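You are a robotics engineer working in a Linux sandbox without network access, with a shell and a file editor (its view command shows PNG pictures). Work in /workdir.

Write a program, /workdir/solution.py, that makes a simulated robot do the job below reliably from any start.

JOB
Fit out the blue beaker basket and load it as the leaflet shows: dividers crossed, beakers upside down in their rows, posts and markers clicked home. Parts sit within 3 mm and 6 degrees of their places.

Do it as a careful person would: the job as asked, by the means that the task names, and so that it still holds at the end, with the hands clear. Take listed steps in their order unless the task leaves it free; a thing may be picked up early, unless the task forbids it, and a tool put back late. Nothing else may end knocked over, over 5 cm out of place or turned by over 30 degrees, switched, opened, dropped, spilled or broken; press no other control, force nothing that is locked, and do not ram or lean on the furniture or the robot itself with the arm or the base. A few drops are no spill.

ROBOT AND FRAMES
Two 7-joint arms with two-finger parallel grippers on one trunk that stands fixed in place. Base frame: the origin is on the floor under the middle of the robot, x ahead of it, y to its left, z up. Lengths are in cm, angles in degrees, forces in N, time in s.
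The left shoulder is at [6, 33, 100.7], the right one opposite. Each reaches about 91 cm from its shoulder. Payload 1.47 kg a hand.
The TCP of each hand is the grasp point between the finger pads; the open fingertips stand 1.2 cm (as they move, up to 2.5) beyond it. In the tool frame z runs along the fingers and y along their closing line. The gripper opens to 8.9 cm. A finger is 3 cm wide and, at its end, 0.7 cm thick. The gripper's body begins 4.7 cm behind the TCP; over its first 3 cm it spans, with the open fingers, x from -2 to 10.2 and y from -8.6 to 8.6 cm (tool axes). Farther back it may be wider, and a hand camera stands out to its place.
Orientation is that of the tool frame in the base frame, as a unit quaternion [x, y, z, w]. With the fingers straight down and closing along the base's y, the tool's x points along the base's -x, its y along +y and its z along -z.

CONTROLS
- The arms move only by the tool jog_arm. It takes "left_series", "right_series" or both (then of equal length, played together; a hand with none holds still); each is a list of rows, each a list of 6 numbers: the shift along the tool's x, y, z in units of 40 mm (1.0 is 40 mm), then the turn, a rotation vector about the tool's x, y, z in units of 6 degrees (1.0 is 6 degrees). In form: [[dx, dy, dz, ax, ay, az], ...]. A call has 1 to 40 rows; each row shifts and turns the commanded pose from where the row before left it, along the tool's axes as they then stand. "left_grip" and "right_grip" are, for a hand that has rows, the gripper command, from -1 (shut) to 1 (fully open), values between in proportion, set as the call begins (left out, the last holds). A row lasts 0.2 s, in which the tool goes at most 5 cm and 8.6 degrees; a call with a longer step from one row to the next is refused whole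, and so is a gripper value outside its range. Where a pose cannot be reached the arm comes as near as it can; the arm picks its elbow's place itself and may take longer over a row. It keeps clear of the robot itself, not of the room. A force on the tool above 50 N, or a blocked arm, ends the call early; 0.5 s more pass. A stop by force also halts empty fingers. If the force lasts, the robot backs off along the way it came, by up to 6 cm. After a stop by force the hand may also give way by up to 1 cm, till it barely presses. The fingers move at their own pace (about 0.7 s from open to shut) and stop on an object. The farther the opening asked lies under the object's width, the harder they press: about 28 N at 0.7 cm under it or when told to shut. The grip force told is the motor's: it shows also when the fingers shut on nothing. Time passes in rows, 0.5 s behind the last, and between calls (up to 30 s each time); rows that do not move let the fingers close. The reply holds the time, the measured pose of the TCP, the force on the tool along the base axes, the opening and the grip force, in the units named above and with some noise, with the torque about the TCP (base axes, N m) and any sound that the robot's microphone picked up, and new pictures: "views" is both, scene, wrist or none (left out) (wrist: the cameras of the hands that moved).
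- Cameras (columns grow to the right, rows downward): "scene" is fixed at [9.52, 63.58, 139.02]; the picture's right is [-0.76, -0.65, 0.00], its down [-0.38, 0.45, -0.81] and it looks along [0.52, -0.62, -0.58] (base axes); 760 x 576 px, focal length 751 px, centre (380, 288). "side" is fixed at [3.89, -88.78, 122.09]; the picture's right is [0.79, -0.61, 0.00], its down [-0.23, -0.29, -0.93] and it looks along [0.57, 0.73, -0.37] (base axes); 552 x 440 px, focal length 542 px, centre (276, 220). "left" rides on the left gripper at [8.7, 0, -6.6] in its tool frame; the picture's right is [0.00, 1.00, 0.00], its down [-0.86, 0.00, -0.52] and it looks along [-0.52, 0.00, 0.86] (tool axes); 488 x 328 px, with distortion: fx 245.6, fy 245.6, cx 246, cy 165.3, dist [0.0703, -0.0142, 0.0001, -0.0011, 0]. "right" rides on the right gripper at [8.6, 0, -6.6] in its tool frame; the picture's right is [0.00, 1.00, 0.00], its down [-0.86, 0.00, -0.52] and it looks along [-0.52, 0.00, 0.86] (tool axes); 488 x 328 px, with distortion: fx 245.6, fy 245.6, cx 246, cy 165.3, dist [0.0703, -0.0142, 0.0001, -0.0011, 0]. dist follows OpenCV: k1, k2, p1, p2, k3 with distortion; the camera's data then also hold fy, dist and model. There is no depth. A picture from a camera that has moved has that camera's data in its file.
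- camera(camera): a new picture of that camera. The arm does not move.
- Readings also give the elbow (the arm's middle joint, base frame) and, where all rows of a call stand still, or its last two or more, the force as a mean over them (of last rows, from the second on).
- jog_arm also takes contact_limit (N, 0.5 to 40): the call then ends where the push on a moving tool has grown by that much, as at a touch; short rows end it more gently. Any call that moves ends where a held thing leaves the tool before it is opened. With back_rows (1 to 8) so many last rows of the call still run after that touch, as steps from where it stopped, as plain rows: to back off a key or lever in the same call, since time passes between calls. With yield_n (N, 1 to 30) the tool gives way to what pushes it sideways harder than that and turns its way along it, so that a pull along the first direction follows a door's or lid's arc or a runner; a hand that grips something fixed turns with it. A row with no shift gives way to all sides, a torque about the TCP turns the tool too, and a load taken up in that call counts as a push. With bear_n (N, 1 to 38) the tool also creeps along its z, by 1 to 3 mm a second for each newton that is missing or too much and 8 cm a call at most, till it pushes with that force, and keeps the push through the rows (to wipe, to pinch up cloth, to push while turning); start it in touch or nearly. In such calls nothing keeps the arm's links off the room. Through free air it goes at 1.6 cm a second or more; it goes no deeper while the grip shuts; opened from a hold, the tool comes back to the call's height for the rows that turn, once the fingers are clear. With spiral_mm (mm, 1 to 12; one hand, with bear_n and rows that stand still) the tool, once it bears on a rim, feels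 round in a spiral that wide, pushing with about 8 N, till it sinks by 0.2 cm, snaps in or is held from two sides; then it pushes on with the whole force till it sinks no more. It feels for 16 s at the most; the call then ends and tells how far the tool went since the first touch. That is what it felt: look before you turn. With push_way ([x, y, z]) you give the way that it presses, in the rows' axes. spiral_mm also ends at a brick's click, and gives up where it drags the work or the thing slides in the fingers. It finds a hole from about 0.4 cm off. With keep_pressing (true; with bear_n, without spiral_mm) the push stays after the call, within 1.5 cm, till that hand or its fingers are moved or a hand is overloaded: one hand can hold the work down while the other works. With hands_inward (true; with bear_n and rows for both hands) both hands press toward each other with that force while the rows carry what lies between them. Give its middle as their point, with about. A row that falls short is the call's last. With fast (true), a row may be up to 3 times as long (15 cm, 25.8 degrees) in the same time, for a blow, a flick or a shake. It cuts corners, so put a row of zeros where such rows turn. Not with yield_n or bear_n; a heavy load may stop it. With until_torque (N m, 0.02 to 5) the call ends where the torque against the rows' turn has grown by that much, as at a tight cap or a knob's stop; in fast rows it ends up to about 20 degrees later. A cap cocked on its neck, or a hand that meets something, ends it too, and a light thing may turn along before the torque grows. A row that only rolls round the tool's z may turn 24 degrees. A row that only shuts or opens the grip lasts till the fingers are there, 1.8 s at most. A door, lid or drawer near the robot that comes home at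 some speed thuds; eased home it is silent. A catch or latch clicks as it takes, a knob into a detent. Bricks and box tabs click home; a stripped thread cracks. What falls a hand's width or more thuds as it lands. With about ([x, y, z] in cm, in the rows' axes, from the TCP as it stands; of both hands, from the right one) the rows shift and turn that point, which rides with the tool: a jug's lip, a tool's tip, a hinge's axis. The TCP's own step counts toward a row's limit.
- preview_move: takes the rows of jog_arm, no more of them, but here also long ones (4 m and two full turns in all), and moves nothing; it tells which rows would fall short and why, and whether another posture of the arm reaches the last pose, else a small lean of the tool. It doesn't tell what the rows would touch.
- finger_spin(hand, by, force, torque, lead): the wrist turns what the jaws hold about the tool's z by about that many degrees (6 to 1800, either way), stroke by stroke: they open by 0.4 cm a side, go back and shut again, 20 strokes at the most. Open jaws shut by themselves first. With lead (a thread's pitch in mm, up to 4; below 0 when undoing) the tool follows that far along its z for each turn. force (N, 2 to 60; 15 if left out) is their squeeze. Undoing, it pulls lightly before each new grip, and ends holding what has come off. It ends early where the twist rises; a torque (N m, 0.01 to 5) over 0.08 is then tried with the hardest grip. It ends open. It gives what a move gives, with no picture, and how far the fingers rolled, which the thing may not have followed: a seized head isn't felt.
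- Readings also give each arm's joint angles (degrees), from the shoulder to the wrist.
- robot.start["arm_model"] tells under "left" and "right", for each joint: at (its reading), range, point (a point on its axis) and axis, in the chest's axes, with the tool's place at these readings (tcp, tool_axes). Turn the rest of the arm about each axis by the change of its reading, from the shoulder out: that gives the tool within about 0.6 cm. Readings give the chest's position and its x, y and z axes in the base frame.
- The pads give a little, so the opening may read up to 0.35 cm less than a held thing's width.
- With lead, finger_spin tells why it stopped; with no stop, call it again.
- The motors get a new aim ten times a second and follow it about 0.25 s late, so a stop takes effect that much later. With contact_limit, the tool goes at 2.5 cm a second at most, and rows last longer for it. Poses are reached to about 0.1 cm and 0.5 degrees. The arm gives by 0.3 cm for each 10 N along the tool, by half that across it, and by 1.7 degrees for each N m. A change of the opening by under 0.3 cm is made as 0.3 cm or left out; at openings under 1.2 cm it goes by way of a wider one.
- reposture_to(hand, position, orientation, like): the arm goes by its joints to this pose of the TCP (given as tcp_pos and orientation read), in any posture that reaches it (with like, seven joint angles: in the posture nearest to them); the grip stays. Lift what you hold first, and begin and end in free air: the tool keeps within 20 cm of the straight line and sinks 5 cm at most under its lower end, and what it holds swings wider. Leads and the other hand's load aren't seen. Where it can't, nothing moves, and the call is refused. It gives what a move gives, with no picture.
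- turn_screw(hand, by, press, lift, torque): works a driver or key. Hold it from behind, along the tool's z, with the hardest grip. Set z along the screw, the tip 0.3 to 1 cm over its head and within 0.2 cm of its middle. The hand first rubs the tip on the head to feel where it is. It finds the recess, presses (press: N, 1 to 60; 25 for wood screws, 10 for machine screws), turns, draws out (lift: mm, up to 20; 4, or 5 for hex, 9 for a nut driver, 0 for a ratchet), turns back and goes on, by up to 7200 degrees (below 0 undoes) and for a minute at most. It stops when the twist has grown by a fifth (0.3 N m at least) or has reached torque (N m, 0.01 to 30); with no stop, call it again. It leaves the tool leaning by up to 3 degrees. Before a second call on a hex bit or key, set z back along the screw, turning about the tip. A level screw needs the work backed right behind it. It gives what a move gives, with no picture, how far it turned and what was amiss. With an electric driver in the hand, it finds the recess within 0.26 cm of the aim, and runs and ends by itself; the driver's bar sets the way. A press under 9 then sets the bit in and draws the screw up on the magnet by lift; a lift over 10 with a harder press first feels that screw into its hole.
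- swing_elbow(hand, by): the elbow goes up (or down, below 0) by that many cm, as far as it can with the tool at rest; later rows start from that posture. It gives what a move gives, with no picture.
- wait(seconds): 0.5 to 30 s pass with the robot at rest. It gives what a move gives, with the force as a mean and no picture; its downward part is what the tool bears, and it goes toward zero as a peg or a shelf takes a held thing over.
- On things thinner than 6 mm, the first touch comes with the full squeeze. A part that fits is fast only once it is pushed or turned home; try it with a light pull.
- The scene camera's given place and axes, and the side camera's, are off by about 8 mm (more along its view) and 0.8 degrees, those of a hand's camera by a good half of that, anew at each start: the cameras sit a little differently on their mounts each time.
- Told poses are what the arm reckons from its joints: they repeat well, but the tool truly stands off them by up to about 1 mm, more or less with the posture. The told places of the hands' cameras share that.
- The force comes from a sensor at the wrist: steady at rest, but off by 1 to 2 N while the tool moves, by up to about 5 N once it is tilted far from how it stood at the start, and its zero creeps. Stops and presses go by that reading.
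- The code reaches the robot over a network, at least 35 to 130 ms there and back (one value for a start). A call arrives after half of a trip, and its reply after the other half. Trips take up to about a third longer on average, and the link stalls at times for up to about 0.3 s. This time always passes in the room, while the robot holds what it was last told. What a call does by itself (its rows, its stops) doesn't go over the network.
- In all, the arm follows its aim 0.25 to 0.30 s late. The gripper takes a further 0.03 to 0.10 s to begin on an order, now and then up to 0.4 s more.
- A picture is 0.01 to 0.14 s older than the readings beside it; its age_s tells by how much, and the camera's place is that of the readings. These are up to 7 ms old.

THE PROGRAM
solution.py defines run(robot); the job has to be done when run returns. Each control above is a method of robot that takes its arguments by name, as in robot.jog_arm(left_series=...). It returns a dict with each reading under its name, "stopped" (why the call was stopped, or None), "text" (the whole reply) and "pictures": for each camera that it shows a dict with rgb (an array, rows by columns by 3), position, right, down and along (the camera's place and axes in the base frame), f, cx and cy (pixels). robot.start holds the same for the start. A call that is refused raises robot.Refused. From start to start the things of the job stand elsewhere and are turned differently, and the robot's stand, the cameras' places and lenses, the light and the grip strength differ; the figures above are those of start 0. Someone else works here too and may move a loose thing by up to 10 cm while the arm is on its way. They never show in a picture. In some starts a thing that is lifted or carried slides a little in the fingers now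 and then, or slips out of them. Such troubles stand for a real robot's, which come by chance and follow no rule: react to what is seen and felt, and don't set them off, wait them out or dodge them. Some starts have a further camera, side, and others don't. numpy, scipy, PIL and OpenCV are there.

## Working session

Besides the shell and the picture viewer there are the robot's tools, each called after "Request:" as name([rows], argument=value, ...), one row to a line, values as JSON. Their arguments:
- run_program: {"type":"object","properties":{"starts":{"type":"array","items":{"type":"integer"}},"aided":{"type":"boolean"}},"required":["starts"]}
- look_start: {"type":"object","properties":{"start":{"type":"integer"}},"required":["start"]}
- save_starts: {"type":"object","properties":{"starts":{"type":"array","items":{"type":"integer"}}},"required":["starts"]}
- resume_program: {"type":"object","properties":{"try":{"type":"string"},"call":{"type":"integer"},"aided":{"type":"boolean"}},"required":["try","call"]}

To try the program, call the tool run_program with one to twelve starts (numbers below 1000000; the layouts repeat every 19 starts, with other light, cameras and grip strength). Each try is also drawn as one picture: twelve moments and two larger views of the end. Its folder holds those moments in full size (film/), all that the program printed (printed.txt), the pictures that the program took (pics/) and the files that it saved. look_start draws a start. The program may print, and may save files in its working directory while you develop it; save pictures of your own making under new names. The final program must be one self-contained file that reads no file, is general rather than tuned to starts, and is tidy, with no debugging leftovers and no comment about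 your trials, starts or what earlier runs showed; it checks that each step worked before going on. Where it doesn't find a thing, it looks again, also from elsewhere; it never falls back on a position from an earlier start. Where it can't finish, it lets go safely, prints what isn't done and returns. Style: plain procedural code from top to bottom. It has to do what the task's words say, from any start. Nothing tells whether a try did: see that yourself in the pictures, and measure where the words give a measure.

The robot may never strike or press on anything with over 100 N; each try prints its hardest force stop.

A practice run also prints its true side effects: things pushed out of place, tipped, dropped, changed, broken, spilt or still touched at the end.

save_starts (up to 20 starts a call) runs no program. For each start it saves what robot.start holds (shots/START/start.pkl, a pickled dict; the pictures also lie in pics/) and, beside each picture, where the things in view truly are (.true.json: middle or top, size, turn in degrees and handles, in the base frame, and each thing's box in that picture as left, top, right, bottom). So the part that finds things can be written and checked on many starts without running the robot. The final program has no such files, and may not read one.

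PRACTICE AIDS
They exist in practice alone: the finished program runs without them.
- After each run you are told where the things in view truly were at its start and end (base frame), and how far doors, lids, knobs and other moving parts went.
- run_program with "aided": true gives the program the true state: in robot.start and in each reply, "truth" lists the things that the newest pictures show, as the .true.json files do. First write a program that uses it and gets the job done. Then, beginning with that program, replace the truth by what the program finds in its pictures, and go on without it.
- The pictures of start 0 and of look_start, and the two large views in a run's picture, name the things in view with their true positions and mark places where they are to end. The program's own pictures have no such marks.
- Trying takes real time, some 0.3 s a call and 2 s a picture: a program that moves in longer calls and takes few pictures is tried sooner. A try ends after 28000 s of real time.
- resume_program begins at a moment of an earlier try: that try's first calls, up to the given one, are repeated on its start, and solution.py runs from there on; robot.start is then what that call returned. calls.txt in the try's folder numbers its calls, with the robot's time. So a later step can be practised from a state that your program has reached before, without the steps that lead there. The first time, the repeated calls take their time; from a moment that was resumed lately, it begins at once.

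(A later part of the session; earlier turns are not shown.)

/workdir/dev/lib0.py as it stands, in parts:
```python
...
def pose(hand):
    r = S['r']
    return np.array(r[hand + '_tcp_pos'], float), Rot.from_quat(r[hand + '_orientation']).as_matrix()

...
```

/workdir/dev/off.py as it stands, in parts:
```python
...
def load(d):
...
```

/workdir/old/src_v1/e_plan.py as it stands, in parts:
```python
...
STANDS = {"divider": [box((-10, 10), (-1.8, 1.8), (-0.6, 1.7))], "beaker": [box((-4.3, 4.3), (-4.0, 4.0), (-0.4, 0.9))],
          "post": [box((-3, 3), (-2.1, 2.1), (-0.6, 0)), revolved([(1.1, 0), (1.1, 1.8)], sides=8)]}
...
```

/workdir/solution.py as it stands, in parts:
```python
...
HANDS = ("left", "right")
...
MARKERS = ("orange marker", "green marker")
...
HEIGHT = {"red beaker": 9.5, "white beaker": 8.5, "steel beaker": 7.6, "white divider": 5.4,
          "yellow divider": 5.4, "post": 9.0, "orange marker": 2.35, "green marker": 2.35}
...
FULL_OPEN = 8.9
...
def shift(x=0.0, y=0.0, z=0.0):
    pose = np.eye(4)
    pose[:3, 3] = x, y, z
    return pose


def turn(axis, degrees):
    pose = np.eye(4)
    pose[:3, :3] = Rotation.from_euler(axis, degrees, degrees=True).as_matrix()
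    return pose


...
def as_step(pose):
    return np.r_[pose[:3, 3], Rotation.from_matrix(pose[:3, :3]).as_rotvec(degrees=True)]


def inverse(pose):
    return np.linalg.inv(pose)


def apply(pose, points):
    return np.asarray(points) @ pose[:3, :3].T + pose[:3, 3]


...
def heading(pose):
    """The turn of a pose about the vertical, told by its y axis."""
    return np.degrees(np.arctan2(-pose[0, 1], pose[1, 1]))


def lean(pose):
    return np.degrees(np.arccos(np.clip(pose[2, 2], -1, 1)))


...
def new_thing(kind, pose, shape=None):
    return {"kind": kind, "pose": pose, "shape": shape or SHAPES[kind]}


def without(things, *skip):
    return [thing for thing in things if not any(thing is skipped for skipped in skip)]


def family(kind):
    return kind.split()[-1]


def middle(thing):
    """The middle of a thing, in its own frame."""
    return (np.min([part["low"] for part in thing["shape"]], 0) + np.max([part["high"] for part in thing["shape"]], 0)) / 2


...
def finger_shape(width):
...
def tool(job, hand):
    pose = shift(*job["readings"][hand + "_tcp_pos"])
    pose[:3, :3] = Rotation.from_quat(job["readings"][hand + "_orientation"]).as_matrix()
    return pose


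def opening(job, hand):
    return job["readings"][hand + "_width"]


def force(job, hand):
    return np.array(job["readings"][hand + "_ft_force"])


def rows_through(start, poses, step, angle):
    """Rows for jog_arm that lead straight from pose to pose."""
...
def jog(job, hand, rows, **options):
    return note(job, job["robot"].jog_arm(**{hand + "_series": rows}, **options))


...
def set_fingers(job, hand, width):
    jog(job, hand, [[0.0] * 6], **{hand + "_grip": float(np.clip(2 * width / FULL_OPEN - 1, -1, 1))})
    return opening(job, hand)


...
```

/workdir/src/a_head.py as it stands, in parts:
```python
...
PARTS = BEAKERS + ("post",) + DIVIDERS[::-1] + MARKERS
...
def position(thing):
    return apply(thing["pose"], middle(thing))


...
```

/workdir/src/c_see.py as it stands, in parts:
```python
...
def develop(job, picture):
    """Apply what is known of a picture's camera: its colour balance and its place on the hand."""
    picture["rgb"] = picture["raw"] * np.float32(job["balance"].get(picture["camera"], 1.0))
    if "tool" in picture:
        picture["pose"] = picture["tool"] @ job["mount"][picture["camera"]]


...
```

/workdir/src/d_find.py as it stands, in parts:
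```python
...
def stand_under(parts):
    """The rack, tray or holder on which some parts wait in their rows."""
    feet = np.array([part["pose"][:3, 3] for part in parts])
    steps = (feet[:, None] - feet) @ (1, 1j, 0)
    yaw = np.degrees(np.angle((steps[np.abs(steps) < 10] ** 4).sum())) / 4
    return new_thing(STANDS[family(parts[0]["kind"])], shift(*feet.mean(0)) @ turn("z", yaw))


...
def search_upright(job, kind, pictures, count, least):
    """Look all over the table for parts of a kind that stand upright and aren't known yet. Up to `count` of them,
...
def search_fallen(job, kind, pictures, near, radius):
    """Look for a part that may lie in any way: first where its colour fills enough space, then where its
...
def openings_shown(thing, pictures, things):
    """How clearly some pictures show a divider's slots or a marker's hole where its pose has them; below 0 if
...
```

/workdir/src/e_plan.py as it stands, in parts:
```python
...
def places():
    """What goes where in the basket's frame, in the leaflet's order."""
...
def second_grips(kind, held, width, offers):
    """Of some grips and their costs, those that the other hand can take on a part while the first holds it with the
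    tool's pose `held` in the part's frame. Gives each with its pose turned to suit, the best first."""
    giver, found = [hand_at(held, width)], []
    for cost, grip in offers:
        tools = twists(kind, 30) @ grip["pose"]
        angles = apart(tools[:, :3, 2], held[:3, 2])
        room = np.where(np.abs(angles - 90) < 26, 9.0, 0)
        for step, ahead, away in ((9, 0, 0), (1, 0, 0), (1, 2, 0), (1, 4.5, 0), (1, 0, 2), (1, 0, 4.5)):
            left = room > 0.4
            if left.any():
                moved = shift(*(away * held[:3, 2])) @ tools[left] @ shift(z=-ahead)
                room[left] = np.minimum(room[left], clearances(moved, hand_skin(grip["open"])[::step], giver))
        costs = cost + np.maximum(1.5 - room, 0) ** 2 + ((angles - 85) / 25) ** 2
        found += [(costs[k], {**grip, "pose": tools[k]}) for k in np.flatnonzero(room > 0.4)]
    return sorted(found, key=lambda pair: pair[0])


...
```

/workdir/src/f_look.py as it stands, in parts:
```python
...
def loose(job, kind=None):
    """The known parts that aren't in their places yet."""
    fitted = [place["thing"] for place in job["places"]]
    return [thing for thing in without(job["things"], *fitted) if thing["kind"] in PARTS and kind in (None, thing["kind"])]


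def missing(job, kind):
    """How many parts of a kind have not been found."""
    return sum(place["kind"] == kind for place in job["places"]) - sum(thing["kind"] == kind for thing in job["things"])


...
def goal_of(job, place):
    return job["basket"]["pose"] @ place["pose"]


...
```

```bash
cd /workdir && cat > dev/rec.py <<'E'


# ---- development wrapper
import pickle as _pickle, time as _time, sys as _sys, traceback as _tb
np.set_printoptions(suppress=True, linewidth=250, precision=2)
_LOG = []; _S = {'n': 0, 'job': None, 'truth': None, 'clock': 0, 'all': {}}; _SNAPS = []
_TR = open('trace.txt', 'w'); _print = print
def _t(*a): _print('[%d %.0fs]' % (_S['n'], _S['clock']), *a, file=_TR, flush=True)
def print(*a): _t('SAY', *a); _print(*a) if 'one' in a[0] or 'fitted' in a[0] or not _STAGE else None
class _Rec:
    def __init__(self, robot):
        self._r = robot; self.start = robot.start; self.Refused = robot.Refused
    def __getattr__(self, name):
        fn = getattr(self._r, name)
        def call(**kw):
            try:
                r = fn(**kw)
            except self.Refused as e:
                _t('   REFUSED', name, e); raise
            _S['n'] += 1
            _S['clock'] = r.get('clock', _S['clock'])
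            if r.get('pictures'): _S['truth'] = r.get('truth')
            _LOG.append((name, kw, {k: v for k, v in r.items() if k != 'pictures'}))
            odd = {k: v for k, v in r.items() if v is not None and not k.startswith(('left_', 'right_', 'chest', 'pictures', 'truth', 'text', 'right joints', 'left joints', 'clock', 'every row', 'stopped in', 'taken'))}
            if 'as much as was asked' in str(odd.get('stopped')): odd.pop('stopped')
            if 'stopped' in odd: odd['stopped'] = odd['stopped'].split('hand): ')[-1].split('; the commanded')[0]
            if odd: _t('   !', name, {k: str(v)[:170] for k, v in odd.items()})
            if _time.time() - _S['w'] > _LIMIT: raise TimeoutError
            return r
        return call
def _wrap(name, after, before=None):
    fn = globals()[name]
    def w(*a, **k):
        pre = before(*a, **k) if before else None
        r = fn(*a, **k); after(r, pre, _sys._getframe(1).f_code.co_name, *a, **k); return r
    globals()[name] = w
def _truths():
    seen = []
    for e in _SNAPS[:-9:-1]:
        seen += e['truth'] or []
        if e['who'] != 'look_about': break
    return seen
def _true(thing):
    k = {'basket': 'beaker basket', 'post': 'stacking post'}.get(thing['kind'], thing['kind'])
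    c = [t for t in _truths() if t['name'] == k]
    if not c: return ''
    m = apply(thing['pose'], (-0.35, 0, 2.2) if k == 'beaker basket' else (0, 0, HEIGHT[thing['kind']] / 2))
    t = min(c, key=lambda t: np.linalg.norm(m - t['centre']))
    return 'T %s tilt %s/%.0f' % (m - t['centre'], t['tilt'], 180 - lean(thing['pose']) if 'beaker' in thing['kind'] else lean(thing['pose'])) if np.linalg.norm(m - t['centre']) < 3.5 or k != 'stacking post' else ''
def _fit(r, pre, who, thing, pictures, things, spread, reaches=None, frame=None):
    if who in ('basket_in', '<listcomp>', 'search_upright', 'find_scenery', 'search_fallen', 'measure_basket', 'seat_camera', 'watch', 'check_known'): _S['q'] = r; return
    f = shift(*apply(pre, middle(thing))) if frame is None else frame
    _t('  fit', who, thing['kind'], 'q %.2f' % r, as_step(inverse(f) @ thing['pose'] @ inverse(pre) @ f), _true(thing))
_wrap('fit', _fit, lambda thing, *a, **k: thing['pose'])
_wrap('body_likeness', lambda r, p, who, thing, *a: _t('  known', thing['kind'], 'q %.2f b %.2f' % (_S['q'], r), position(thing).round(1), _true(thing)) if who == 'check_known' else None)
_wrap('quality', lambda r, p, who, *a: _t('  rim %.2f' % r) if who == 'follow_basket' and r < 0.55 else None)
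_wrap('calibrate', lambda r, *a: _t('calibrate', r[0][:3, 3], round(heading(r[0]), 2), 'mismatch %.1f' % r[1]))
_wrap('search_upright', lambda r, p, who, job, kind, pics, n, *a: _t('upright', kind, n, *[t['pose'][:3, 3].round(1) for t in r]))
def _fallen(r, p, who, job, kind, pics, near, radius):
    _t('fallen', kind, 'pics', [p_['index'] for p_ in pics], 'near', near.round(1), radius)
    for m, t in r[:3]: _t('     %.2f' % m, position(t).round(1), t['pose'][:3, 2], _true(t))
_wrap('search_fallen', _fallen)
_wrap('openings_shown', lambda r, p, who, thing, *a: _t('  openings %.2f' % r, thing['pose'][:3, 2]))
_wrap('forget', lambda r, p, who, job, thing: _t(' FORGET', who, thing['kind'], position(thing).round(1)))
def _desc(r):
    g = r['grip']['pose']; s = r['start'] @ g; e = r.get('end', r['start']) @ g
    return '%s %s tilt %d->%d yaw %d->%d w %.1f cost %.1f(%.1f) from %s to %s' % (r['thing']['kind'], r['hand'], 180 - lean(s), 180 - lean(e), round(heading(s)), round(heading(e)), r['grip']['width'], r['cost'], r['grip']['cost'], position(r['thing']).round(1), r['end'][:3, 3].round(1) if 'end' in r else 'relay')
def _glide(r, p, who, job, hand, poses, *a, **k):
    e = as_step(tool(job, hand) @ inverse(poses[-1])); e[:3] = tool(job, hand)[:3, 3] - poses[-1][:3, 3]
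    if r or np.abs(e[:3]).max() > 0.35 or who in ('lead', 'click_home'):
        _t('  glide', who, hand[0], k.get('contact_limit', ''), 'STOP' if r else '', 'err', e[:3], 'F', force(job, hand), 'w', opening(job, hand))
_plain_glide = glide
def glide(job, hand, poses, step=3.0, **k):
    d = _S.get('drop')
    if d is not None and job['held'][hand] is not None and not k and step == 3.0:
        rows = rows_through(job['aim'][hand], poses, step, 7.0)
        if d < len(rows):
            if d > 0: jog(job, hand, rows[:d])
            w = opening(job, hand) + 1.5
            jog(job, hand, rows[d:d + 2], **{hand + '_grip': min(1, 2 * w / FULL_OPEN - 1)})
            set_fingers(job, hand, 0)
            job['aim'][hand] = tool(job, hand); _S['drop'] = None
            _t('STAGED DROP', job['held'][hand]['kind'], position(job['held'][hand]).round(1))
            return 'the held thing left the tool'
        _S['drop'] -= len(rows)
    return _plain_glide(job, hand, poses, step, **k)
_wrap('glide', _glide)
for _n in ('seat_beaker', 'seat_divider', 'click_home'):
    _wrap(_n, lambda r, p, who, job, hand, goal, n: _t(' SEAT', r, 'off', job['held'][hand]['pose'][:3, 3] - goal[:3, 3], 'F', force(job, hand), job['heard'].replace('None', '').split()[-2:]))
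_wrap('travel', lambda r, p, who, job, hand, goal: _t('  travel', who, hand, r[-60:], goal[:3, 3]) if r else None)
_wrap('go_and_face', lambda r, p, who, job, hand, *a: _t('  NO VIEW', hand, a) if not r else None)
_wrap('set_fingers', lambda r, p, who, job, hand, w: _t('  grip', hand[0], r, job['readings'][hand + '_grasp_force']) if w == 0 else None)
def _before_take(job, plan):
    _t('TAKE', _desc(plan)); k = plan['thing']['kind']; _S['drop'] = None
    n = _S['all'].get(family(k), 0)
    if _S['rng'].random() < _STAGE.get(family(k), 0) and n < _MOST.get(family(k), 2) and 'views' not in plan['thing']:
        _S['drop'] = int(_S['rng'].integers(0, 7 if k in MARKERS else 17)); _S['all'][family(k)] = n + 1
_wrap('take', lambda r, *a: _t(' TROUBLE take', r) if r else None, _before_take)
for _n in ('put', 'hand_over', 'set_down', 'press_home'):
    _wrap(_n, lambda r, p, who, *a, n=_n: _t(' TROUBLE' if r else ' done', n, r))
_wrap('plan_pass', lambda r, p, who, job, hand, thing, held, w, f, twice: _t(' PASS', twice, r and (round(r[0], 1), held[:3, 3], r[1]['pose'][:3, 3])) if who == '<genexpr>' else None)
def _snap(r, p, who, job, camera):
    _S['job'] = job; r['index'] = len(_SNAPS)
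    _SNAPS.append({'n': _S['n'], 'who': who, 'camera': camera, 'truth': _S['truth'], 'picture': {k: (np.clip(v + .5, 0, 255).astype(np.uint8) if k == 'raw' else v) for k, v in r.items() if k not in ('rgb', 'own')},
                   'width': {h: opening(job, h) for h in HANDS}, 'tools': {h: tool(job, h) for h in HANDS}, 'mount': dict(job['mount']), 'balance': dict(job['balance']),
                   'things': [(t['kind'], t['pose'], any(t is h for h in job['held'].values()), any(t is q['thing'] for q in job['places']), [v.get('index') for v in t['views']] if 'views' in t else None) for t in job['things'] if t['kind'] != 'blanket']})
    if who != 'look_about': _t('  pic', len(_SNAPS) - 1, camera, who)
_wrap('snap', _snap)
_wrap('look_about', lambda r, p, who, *a: _t('  pics', who, [q['index'] for q in r]))
def _judge():
    T = _truths(); B = [t for t in T if t['name'] == 'beaker basket']
    if not B: return
    B = shift(*B[0]['centre'][:2], B[0]['foot_top_z'][0]) @ turn('z', B[0]['yaw'] + 90) @ shift(0.35); out = []
    for p in places()[:17]:
        c = [t for t in T if t['name'] == p['kind'].replace('post', 'stacking post')]
        g = apply(B @ p['pose'], (0, 0, HEIGHT[p['kind']] / 2)); e = min([np.linalg.norm(g - t['centre']) for t in c] + [99])
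        out.append('-' if e > 3 else '%d' % round(e * 10))
    _t('ERR mm', *out); _print('err mm', ''.join(o if len(o) == 1 else '(%s)' % o for o in out))
_run = run
def run(robot):
    t, _S['w'] = _time.process_time(), _time.time()
    _S['rng'] = np.random.default_rng(int(robot.start['pictures']['scene']['rgb'].sum()) + _SEED)
    try:
        _run(_Rec(robot))
        _judge()
    except Exception:
        _t(_tb.format_exc()); _print(_tb.format_exc()[-400:])
    finally:
        _print('cpu', round(_time.process_time() - t), 'real', round(_time.time() - _S['w']), 'pics', len(_SNAPS))
        _pickle.dump((robot.start, _LOG, _SNAPS), open('log.pkl', 'wb'))
E
cat > dev/mk.sh <<'E'
#!/bin/bash
# mk.sh [stage dict] [most dict] [seed] [limit]
cd /workdir; cat src/*.py dev/rec.py > solution.py
echo "_STAGE = ${1:-dict()}; _MOST = ${2:-dict()}; _SEED = ${3:-0}; _LIMIT = ${4:-4200}" >> solution.py
python -c "import ast;ast.parse(open('solution.py').read())" && python -m pyflakes solution.py 2>/dev/null; wc -l solution.py
E
cat > dev/off2.py <<'E'
exec(open('dev/off.py').read())
def runlog(run):
    return pickle.load(open(glob.glob('/workdir/runs/%s*'%run)[0]+'/log.pkl','rb'))
def restore(L,i):
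    """job and picture as at snap i"""
    s,l,sn=L; e=sn[i]
    job={'readings':dict(s),'held':{h:None for h in HANDS},'balance':e['balance'],'mount':e['mount'],'heard':'','places':places(),'failed':[],'stances':{},'last seen':{},'chance':np.random.default_rng(0)}
    for n,k,r in l[:e['n']]: job['readings'].update(r)
    job['shoulder']={h:np.array(s["chest position"]) + s["arm_model"][h]["point"][1] for h in HANDS}
    job['aim']={h:tool(job,h) for h in HANDS}
    job['things']=[]
    for kind,pose,held,placed,*views in e['things']:
        t=new_thing(kind,pose); job['things'].append(t)
        if views and views[0] is not None: t['views']=[picture_at(L,k,job) for k in views[0]]
        if kind=='basket': job['basket']=t; job['level']=pose[2,3]; job['centre']=pose[:3,3]
        if kind=='table': job['table']=t
        if placed: min([p for p in job['places'] if p['kind']==kind],key=lambda p:np.linalg.norm(goal_of(job,p)[:3,3]-pose[:3,3]))['thing']=t
        if held:
            h=min(HANDS,key=lambda h:np.linalg.norm(tool(job,h)[:3,3]-pose[:3,3])); job['held'][h]=t; t['in hand']=inverse(tool(job,h))@pose
    return job,picture_at(L,i,job)
def picture_at(L,i,job):
    e=L[2][i]; p=dict(e['picture']); p['raw']=p['raw'].astype(np.float32)
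    p['own']=[new_thing('fingers',p['tool'],finger_shape(round(e['width'][p['camera']],1)))] if 'tool' in p else []
    develop(job,p); p['truth']=e['truth']; return p
def at_call(L,n): return next(i for i,e in enumerate(L[2]) if e['n']>=n)
def stats(t,truth):
    k={'post':'stacking post'}.get(t['kind'],t['kind']); m=apply(t['pose'],(0,0,HEIGHT[t['kind']]/2))
    c=[x for x in truth if x['name']==k]
    if not c: return ''
    x=min(c,key=lambda x:np.linalg.norm(m-x['centre'])); return 'err %s lean %.0f/%s'%(m-x['centre'],lean(t['pose']),x['tilt'])
E
python - <<'E'
p='/workdir/src/e_plan.py'; s=open(p).read()
s=s.replace('left = room > 0.4','left = room > 0.6').replace('costs = cost + np.maximum(1.5 - room, 0) ** 2 + ((angles','costs = cost + 2 * np.maximum(1.6 - room, 0) ** 2 + ((angles').replace('np.flatnonzero(room > 0.4)','np.flatnonzero(room > 0.6)')
open(p,'w').write(s)
E
cat > dev/u4.py <<'E'
exec(open('dev/off2.py').read())
for run,kind,idx,near in (('008_start30','white divider',range(15,24),(52,-30,80)),('008_start37','yellow divider',range(21,30),(33,-40,80)),('008_start35','post',range(-13,-4),(55,-25,80))):
    L=runlog(run); job0,_=restore(L,11); job,_=restore(L,idx[0]); pics=[picture_at(L,i,job) for i in idx]; truth=sum([p['truth'] or [] for p in pics],[])
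    job['things']=without(job['things'],*loose(job))+[stand_under([t for t in job0['things'] if family(t['kind'])==f]) for f in STANDS]
    t=time.time()
    for k in PARTS:
        if missing(job,k): search_upright(job,k,pics,missing(job,k),.55)
    print(run,{k:missing(job,k) for k in PARTS if missing(job,k)},'%.0fs'%(time.time()-t)); t=time.time()
    T=search_fallen(job,kind,pics,np.array(near),22); print('%.0fs'%(time.time()-t))
    for m,th in T[:5]: print('  %.2f'%m,position(th),stats(th,truth),'%.1f'%openings_shown(th,pics,job['things']) if kind!='post' else '')
E
python dev/u4.py; python -m pyflakes --version
```

```text
008_start30 {'yellow divider': 1, 'white divider': 1} 11s
4s
  0.46 [ 53.21 -36.41  78.17] err [-0.19  0.09  0.07] lean 133/50 -2.6
  0.46 [ 53.21 -36.41  78.18] err [-0.19  0.09  0.08] lean 47/50 5.9
  0.24 [ 54.51 -36.55  77.11] err [ 1.11 -0.05 -0.99] lean 165/50 2.1
  0.24 [ 54.38 -36.55  77.68] err [ 0.98 -0.05 -0.42] lean 14/50 5.9
  0.23 [ 54.41 -36.54  77.44] err [ 1.01 -0.04 -0.66] lean 165/50 0.9
008_start37 {'yellow divider': 1} 8s
4s
  0.92 [ 35.48 -40.18  76.38] err [-0.02  0.02  0.18] lean 55/56 10.0
  0.92 [ 35.48 -40.18  76.38] err [-0.02  0.02  0.18] lean 55/56 10.0
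  0.92 [ 35.48 -40.18  76.38] err [-0.02  0.02  0.18] lean 55/56 10.0
  0.92 [ 35.48 -40.18  76.38] err [-0.02  0.02  0.18] lean 55/56 10.0
  0.92 [ 35.48 -40.18  76.38] err [-0.02  0.02  0.18] lean 55/56 10.0
008_start35 {'post': 2} 2s
5s
  0.63 [ 53.77 -35.82  74.77] err [-0.03 -0.02 -0.13] lean 90/90 
  0.63 [ 53.77 -35.82  74.77] err [-0.03 -0.02 -0.13] lean 90/90 
  0.63 [ 53.77 -35.82  74.77] err [-0.03 -0.02 -0.13] lean 90/90 
  0.63 [ 53.77 -35.82  74.77] err [-0.03 -0.02 -0.13] lean 90/90 
  0.63 [ 53.77 -35.82  74.78] err [-0.03 -0.02 -0.12] lean 89/90 
python3.13: No module named pyflakes
```

```bash
cd /workdir; ls; wc -l src/*.py dev/rec.py; cat dev/mk.sh; cat src/a_head.py
```

```text
dev
old
pics
runs
shots
solution.py
src
start0
v
   306 src/a_head.py
   209 src/b_move.py
   253 src/c_see.py
   250 src/d_find.py
   260 src/e_plan.py
   213 src/f_look.py
   409 src/g_work.py
   130 dev/rec.py
  2030 total
#!/bin/bash
# mk.sh [stage dict] [most dict] [seed] [limit]
cd /workdir; cat src/*.py dev/rec.py > solution.py
echo "_STAGE = ${1:-dict()}; _MOST = ${2:-dict()}; _SEED = ${3:-0}; _LIMIT = ${4:-4200}" >> solution.py
python -c "import ast;ast.parse(open('solution.py').read())" && python -m pyflakes solution.py 2>/dev/null; wc -l solution.py
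"""Fit out the blue beaker basket and load it as its leaflet shows.

Every thing is modelled as a few convex solids. The same solids serve to find a thing (their outline is
fitted to the edges in the hand cameras' pictures) and to keep the hands clear of it. Lengths are in cm,
angles in degrees, and a pose is a 4 x 4 matrix in the robot's base frame.
"""
import functools
import itertools

import cv2
import numpy as np
from scipy.optimize import least_squares
from scipy.spatial import ConvexHull
from scipy.spatial.transform import Rotation

HANDS = ("left", "right")
BEAKERS = ("red beaker", "white beaker", "steel beaker")
DIVIDERS = ("white divider", "yellow divider")
MARKERS = ("orange marker", "green marker")
PARTS = BEAKERS + ("post",) + DIVIDERS[::-1] + MARKERS

# The basket's frame: origin on the table under the middle of the floor grid, studs toward -x.
FLOOR, WALL_TOP, WALL_IN, WALL_OUT = 0.5, 4.52, 12.13, 12.49
GROOVE, CELL, SOCKET, POST_FOOT = 4.0, 8.05, 13.15, 2.0
STUD_X, STUD_Y, TAB_TOP, STUD_TOP = -13.95, 7.0, 3.0, 4.07

HEIGHT = {"red beaker": 9.5, "white beaker": 8.5, "steel beaker": 7.6, "white divider": 5.4,
          "yellow divider": 5.4, "post": 9.0, "orange marker": 2.35, "green marker": 2.35}
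TALLEST = 11.5
GRID_BARS = 24
TABLE_DEPTH, TABLE_LENGTH = 44.0, 102.0

# The arm: from the TCP to the wrist's cross link, that link, and from there to the shoulder when stretched.
HAND_LENGTH, WRIST_LINK, STRETCH = 24.7, 7.6, 64.8
FULL_OPEN = 8.9
MOST_TRIES = 8


# ---------------------------------------------------------------- poses

def shift(x=0.0, y=0.0, z=0.0):
    pose = np.eye(4)
    pose[:3, 3] = x, y, z
    return pose


def turn(axis, degrees):
    pose = np.eye(4)
    pose[:3, :3] = Rotation.from_euler(axis, degrees, degrees=True).as_matrix()
    return pose


def nudge(steps):
    """The pose for a shift and a rotation vector, given as six numbers; or many such poses."""
    steps = np.asarray(steps, float)
    poses = np.tile(np.eye(4), steps.shape[:-1] + (1, 1))
    poses[..., :3, :3] = Rotation.from_rotvec(steps[..., 3:], degrees=True).as_matrix()
    poses[..., :3, 3] = steps[..., :3]
    return poses


def as_step(pose):
    return np.r_[pose[:3, 3], Rotation.from_matrix(pose[:3, :3]).as_rotvec(degrees=True)]


def inverse(pose):
    return np.linalg.inv(pose)


def apply(pose, points):
    return np.asarray(points) @ pose[:3, :3].T + pose[:3, 3]


def apply_each(poses, points):
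    poses = np.asarray(poses)
    return points @ poses[:, :3, :3].transpose(0, 2, 1) + poses[:, None, :3, 3]


def raised(pose, by):
    return shift(z=by) @ pose


def unit(vectors):
    return vectors / (np.linalg.norm(vectors, axis=-1, keepdims=True) + 1e-12)


def heading(pose):
    """The turn of a pose about the vertical, told by its y axis."""
    return np.degrees(np.arctan2(-pose[0, 1], pose[1, 1]))


def lean(pose):
    return np.degrees(np.arccos(np.clip(pose[2, 2], -1, 1)))


def apart(first, second):
    """The angle between some directions and others."""
    return np.degrees(np.arccos(np.clip(np.sum(first * second, -1), -1, 1)))


def pointing(yaw, pitch):
    """Fingers down, closing along y; pitched so that the tips lead and the camera trails; then yawed."""
    return turn("z", yaw) @ turn("y", 180 - pitch)


# ---------------------------------------------------------------- shapes

def solid(corners, spacing=0.4):
    """A convex solid: its face planes, and samples along its edges with the normals of the two faces."""
    corners = np.asarray(corners, float)
    hull = ConvexHull(corners)
    samples = []
    for face, (triangle, neighbours) in enumerate(zip(hull.simplices, hull.neighbors)):
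        for k, other in enumerate(neighbours):
            first, second = hull.equations[face, :3], hull.equations[other, :3]
            if other > face and first @ second < 0.99999:
                a, b = corners[np.delete(triangle, k)]
                length = np.linalg.norm(b - a)
                count = max(1, round(np.linalg.norm((b - a) / spacing)))
                samples += [(a + (i + 0.5) / count * (b - a), (b - a) / length, first, second) for i in range(count)]
    return {"planes": np.unique(hull.equations.round(5), axis=0), "edges": np.array(samples),
            "triangles": corners[hull.simplices], "low": corners.min(0), "high": corners.max(0)}


def box(xs, ys, zs, spacing=0.4):
    return solid(list(itertools.product(xs, ys, zs)), spacing)


def revolved(profile, x=0.0, y=0.0, sides=40, spacing=0.3):
    angles = np.arange(sides) * 2 * np.pi / sides
    return solid([(x + r * np.cos(a), y + r * np.sin(a), z) for r, z in profile for a in angles], spacing)


def basket_shape():
    parts = []
    for bar in np.arange(-11, 12, 2):
        across, along = (bar - 0.3, bar + 0.3), (-12, 12)
        parts += [box(across, along, (0.08, FLOOR), 2 / 3), box(along, across, (0.08, FLOOR), 2 / 3)]
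    for side in (-1, 1):
        across, along = (side * WALL_IN, side * WALL_OUT), (-WALL_OUT, WALL_OUT)
        parts += [box(across, along, (0.1, WALL_TOP)), box(along, across, (0.1, WALL_TOP)),
                  box((-14.97, -WALL_OUT), (side * STUD_Y - 1.1, side * STUD_Y + 1.1), (2.35, TAB_TOP), 0.3),
                  revolved([(0.35, TAB_TOP), (0.35, STUD_TOP)], STUD_X, side * STUD_Y, 8)]
        parts += [revolved([(1.2, 0.1), (1.2, WALL_TOP)], side * SOCKET, y, 24)
                  for y in (-SOCKET, SOCKET)]
    return parts


def divider_shape(slots_up):
    outline = [(12.03, 0), (12.03, 5.0), (11.63, 5.4)]
    return [solid([(side * x, y, z if slots_up else 5.4 - z) for x, z in outline
                   for side in (-1, 1) for y in (-0.15, 0.15)], np.array([0.6, 1.0, 0.15]))]


def prism(section, ys, spacing):
    return solid([(x, y, z) for x, z in section for y in ys], spacing)


# The table's origin is its front left corner, the leaflet's the lower left corner of its page. That of the rack,
# the tray and the holder lies amid the feet of the parts that wait on them.
LEAFLET_PAGE = [prism(((0, 0), (15.2, 26.2), (15.3, 26.2), (0.1, 0)), (0, -42.4), 1.0)]
SHAPES = {
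    "basket": basket_shape(),
    "white divider": divider_shape(True),
    "yellow divider": divider_shape(False),
    "post": [revolved([(0.93, 2.5), (0.93, 8.9), (0.84, 9.0)], sides=24, spacing=0.2),
             revolved([(0.5, 0), (0.67, 0.2), (0.67, 2.5)], sides=24, spacing=0.2)],
    "table": [box((0, TABLE_DEPTH), (-TABLE_LENGTH, 0), (-2.0, 0), 1.5)],
    "wall": [box((TABLE_DEPTH, 99), (-200, 100), (-99, 36), 99), box((TABLE_DEPTH - 2, 99), (-200, 100), (36, 99), 99)],
    "leaflet": [prism(((0, 0), (15.2, 26.2), (16.0, 26.2), (0.8, 0)), (0, -42.4), 1.0),
                prism(((16.5, 0), (15.2, 26.2), (18.5, 26.2), (18.5, 0)), (0, -42.4), 1.0)],
    "rack": [box((-7.5, 7.5), (-10, 10), (-0.6, -0.1))]
    + [box((x - 0.55, x + 0.55), (y - 0.6, y + 0.6), (0, 2.0)) for x in (-6, -2, 2, 6) for y in (-8.5, 8.5)],
    "tray": [box((-13.3, 13.3), (-12.3, 12.3), (-0.4, -0.1))]
    + [box((12.9 * side, 13.4 * side), (-12.3, 12.3), (-0.4, 0.8)) for side in (-1, 1)]
    + [box((-13.3, 13.3), (11.9 * side, 12.4 * side), (-0.4, 0.8)) for side in (-1, 1)],
    "holder": [box((-3, 3), (-15.3, 8.7), (-0.6, -0.1))]
    + [revolved([(1.1, 0), (1.1, 1.8)], 0, y, 12) for y in (-6.3, -2.1, 2.1, 6.3)],
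}
for name in BEAKERS:
    SHAPES[name] = [revolved([(3.12, 0), (2.305, HEIGHT[name] - 0.15), (2.18, HEIGHT[name])])]
for name in MARKERS:
    SHAPES[name] = [revolved([(0.88, 0), (0.97, 0.12), (0.98, 2.15), (0.8, 2.35)], sides=24, spacing=0.15)]


def new_thing(kind, pose, shape=None):
    return {"kind": kind, "pose": pose, "shape": shape or SHAPES[kind]}


def without(things, *skip):
    return [thing for thing in things if not any(thing is skipped for skipped in skip)]


def family(kind):
    return kind.split()[-1]


def middle(thing):
    """The middle of a thing, in its own frame."""
    return (np.min([part["low"] for part in thing["shape"]], 0) + np.max([part["high"] for part in thing["shape"]], 0)) / 2


def position(thing):
    return apply(thing["pose"], middle(thing))


def upside_down(kind):
    return shift(z=HEIGHT[kind]) @ turn("x", 180)


def fingertips(width):
    """How far the fingertips stand beyond the TCP: the fingers swing forward as they close."""
    return 1.2 + np.sqrt(5.5 ** 2 - (width / 2 - 0.9) ** 2) - 4.2


@functools.cache
def finger_shape(width):
    tip, pad = fingertips(width), width / 2
    parts = []
    for side in (-1, 1):
        blade = [(1.25, 0, 0), (1.25, 0.7, 0), (1.5, 0, 0.3), (1.5, 0.7, 0.3), (1.5, 0, 4.0), (1.5, 1.1, 4.0)]
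        knuckle = [(1.5, 0.2, 4.0), (1.5, 1.6, 3.9), (1.2, 3.1, 5.5), (1.2, 3.2, 6.7), (1.5, 0.5, 5.5)]
        link = [(0.8, 3.2, 5.6), (0.8, 4.15, 7.6), (0.8, 4.0, 9.5), (0.8, 0.8, 7.0)]
        parts += [solid([(k * x, side * (pad + y), tip - z) for x, y, z in corners for k in (-1, 1)])
                  for corners in (blade, knuckle, link)]
    return parts


def palm_shape():
    """The gripper's body, the box on its back, the camera with its bracket, and the wrist."""
    body = [(k * x, side * y, z) for x, y, z in ((2.0, 3.5, -4.7), (3.4, 5.3, -9.0), (3.8, 4.2, -15.0))
            for k in (-1, 1) for side in (-1, 1)]
    mount = shift(8.7, 0, -6.6) @ turn("y", -31)
    camera = apply(mount, list(itertools.product((-1.5, 1.5), (-1.6, 1.6), (-2.2, 0.9))))
    bracket = [(x, y, z + k) for x, z in ((3.0, -11.5), (9.0, -7.8)) for y in (-0.6, 0.6) for k in (-0.6, 0.6)]
    return [solid(body), box((-6.3, -3.0), (-2.2, 2.2), (-12.5, -7.0)), solid(camera), solid(bracket),
            revolved([(4.6, -15.0), (4.6, -30.0)], sides=12)]


def body_points(thing, count):
    """Some points just under a thing's surface, in its own frame."""
    triangles = np.concatenate([part["triangles"] for part in thing["shape"]])
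    chance = np.random.default_rng(0)
    area = np.linalg.norm(np.cross(triangles[:, 1] - triangles[:, 0], triangles[:, 2] - triangles[:, 0]), axis=1)
    chosen = triangles[chance.choice(len(area), count, p=area / area.sum())]
    points = np.einsum("nk,nkj->nj", chance.dirichlet((1, 1, 1), count), chosen)
    return middle(thing) + 0.85 * (points - middle(thing))


def skin(parts, spacing=0.9):
    """Points spread over the surface of some solids, their corners and edges included."""
    points = []
    for a, b, c in np.concatenate([part["triangles"] for part in parts]):
        n = int(np.ceil(max(np.linalg.norm(a - b), np.linalg.norm(b - c), np.linalg.norm(c - a)) / spacing))
        points += [(i * a + j * b + (n - i - j) * c) / n for i in range(n + 1) for j in range(n + 1 - i)]
    points = np.r_[np.concatenate([part["triangles"].reshape(-1, 3) for part in parts]), points]
    return points[np.unique(np.round(points / (0.7 * spacing)), axis=0, return_index=True)[1]]


PALM = palm_shape()
PALM_SKIN = np.r_[skin(PALM[:4], 1.1), skin(PALM[4:], 2.0)]


@functools.cache
def hand_skin(width):
    return np.r_[skin(finger_shape(width), 0.7), PALM_SKIN]


@functools.cache
def part_skin(kind):
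    return skin(SHAPES[kind], 0.6)


def hand_at(pose, width):
    return new_thing("hand", pose, finger_shape(round(width, 1)) + PALM)


def gaps(points, things, far=2.5):
    """For each point, how far it is from the nearest of the things (at most `far`; below 0 inside one)."""
    flat = points.reshape(-1, 3)
    gap = np.full(len(flat), far)
    bounds = flat.min(0, initial=np.inf) - far, flat.max(0, initial=-np.inf) + far
    for thing in things:
        lows, highs = (np.array([part[end] for part in thing["shape"]]) for end in ("low", "high"))
        centre = apply(thing["pose"], (lows.min(0) + highs.max(0)) / 2)
        half = np.abs(thing["pose"][:3, :3]) @ (highs.max(0) - lows.min(0)) / 2
        if (centre + half < bounds[0]).any() or (centre - half > bounds[1]).any():
            continue
        near = np.flatnonzero(flat[:, 2] < centre[2] + half[2] + far)
        for axis in (0, 1):
            near = near[np.abs(flat[near, axis] - centre[axis]) < half[axis] + far]
        local = (flat[near] - thing["pose"][:3, 3]) @ thing["pose"][:3, :3]
        reached = (lows - far < local.max(0, initial=-np.inf)).all(1) & (highs + far > local.min(0, initial=np.inf)).all(1)
        for part in itertools.compress(thing["shape"], reached):
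            close = np.flatnonzero(local[:, 2] < part["high"][2] + far)
            close = close[((local[close] > part["low"] - far) & (local[close] < part["high"] + far)).all(1)]
            if len(close):
                distance = (local[close] @ part["planes"][:, :3].T + part["planes"][:, 3]).max(1)
                gap[near[close]] = np.minimum(gap[near[close]], distance)
    return gap.reshape(points.shape[:-1])


def clearances(poses, points, things, far=2.5):
    """For each pose of a body given by its points, its gap to the things."""
    return gaps(apply_each(poses, points), things, far).min(1)
```

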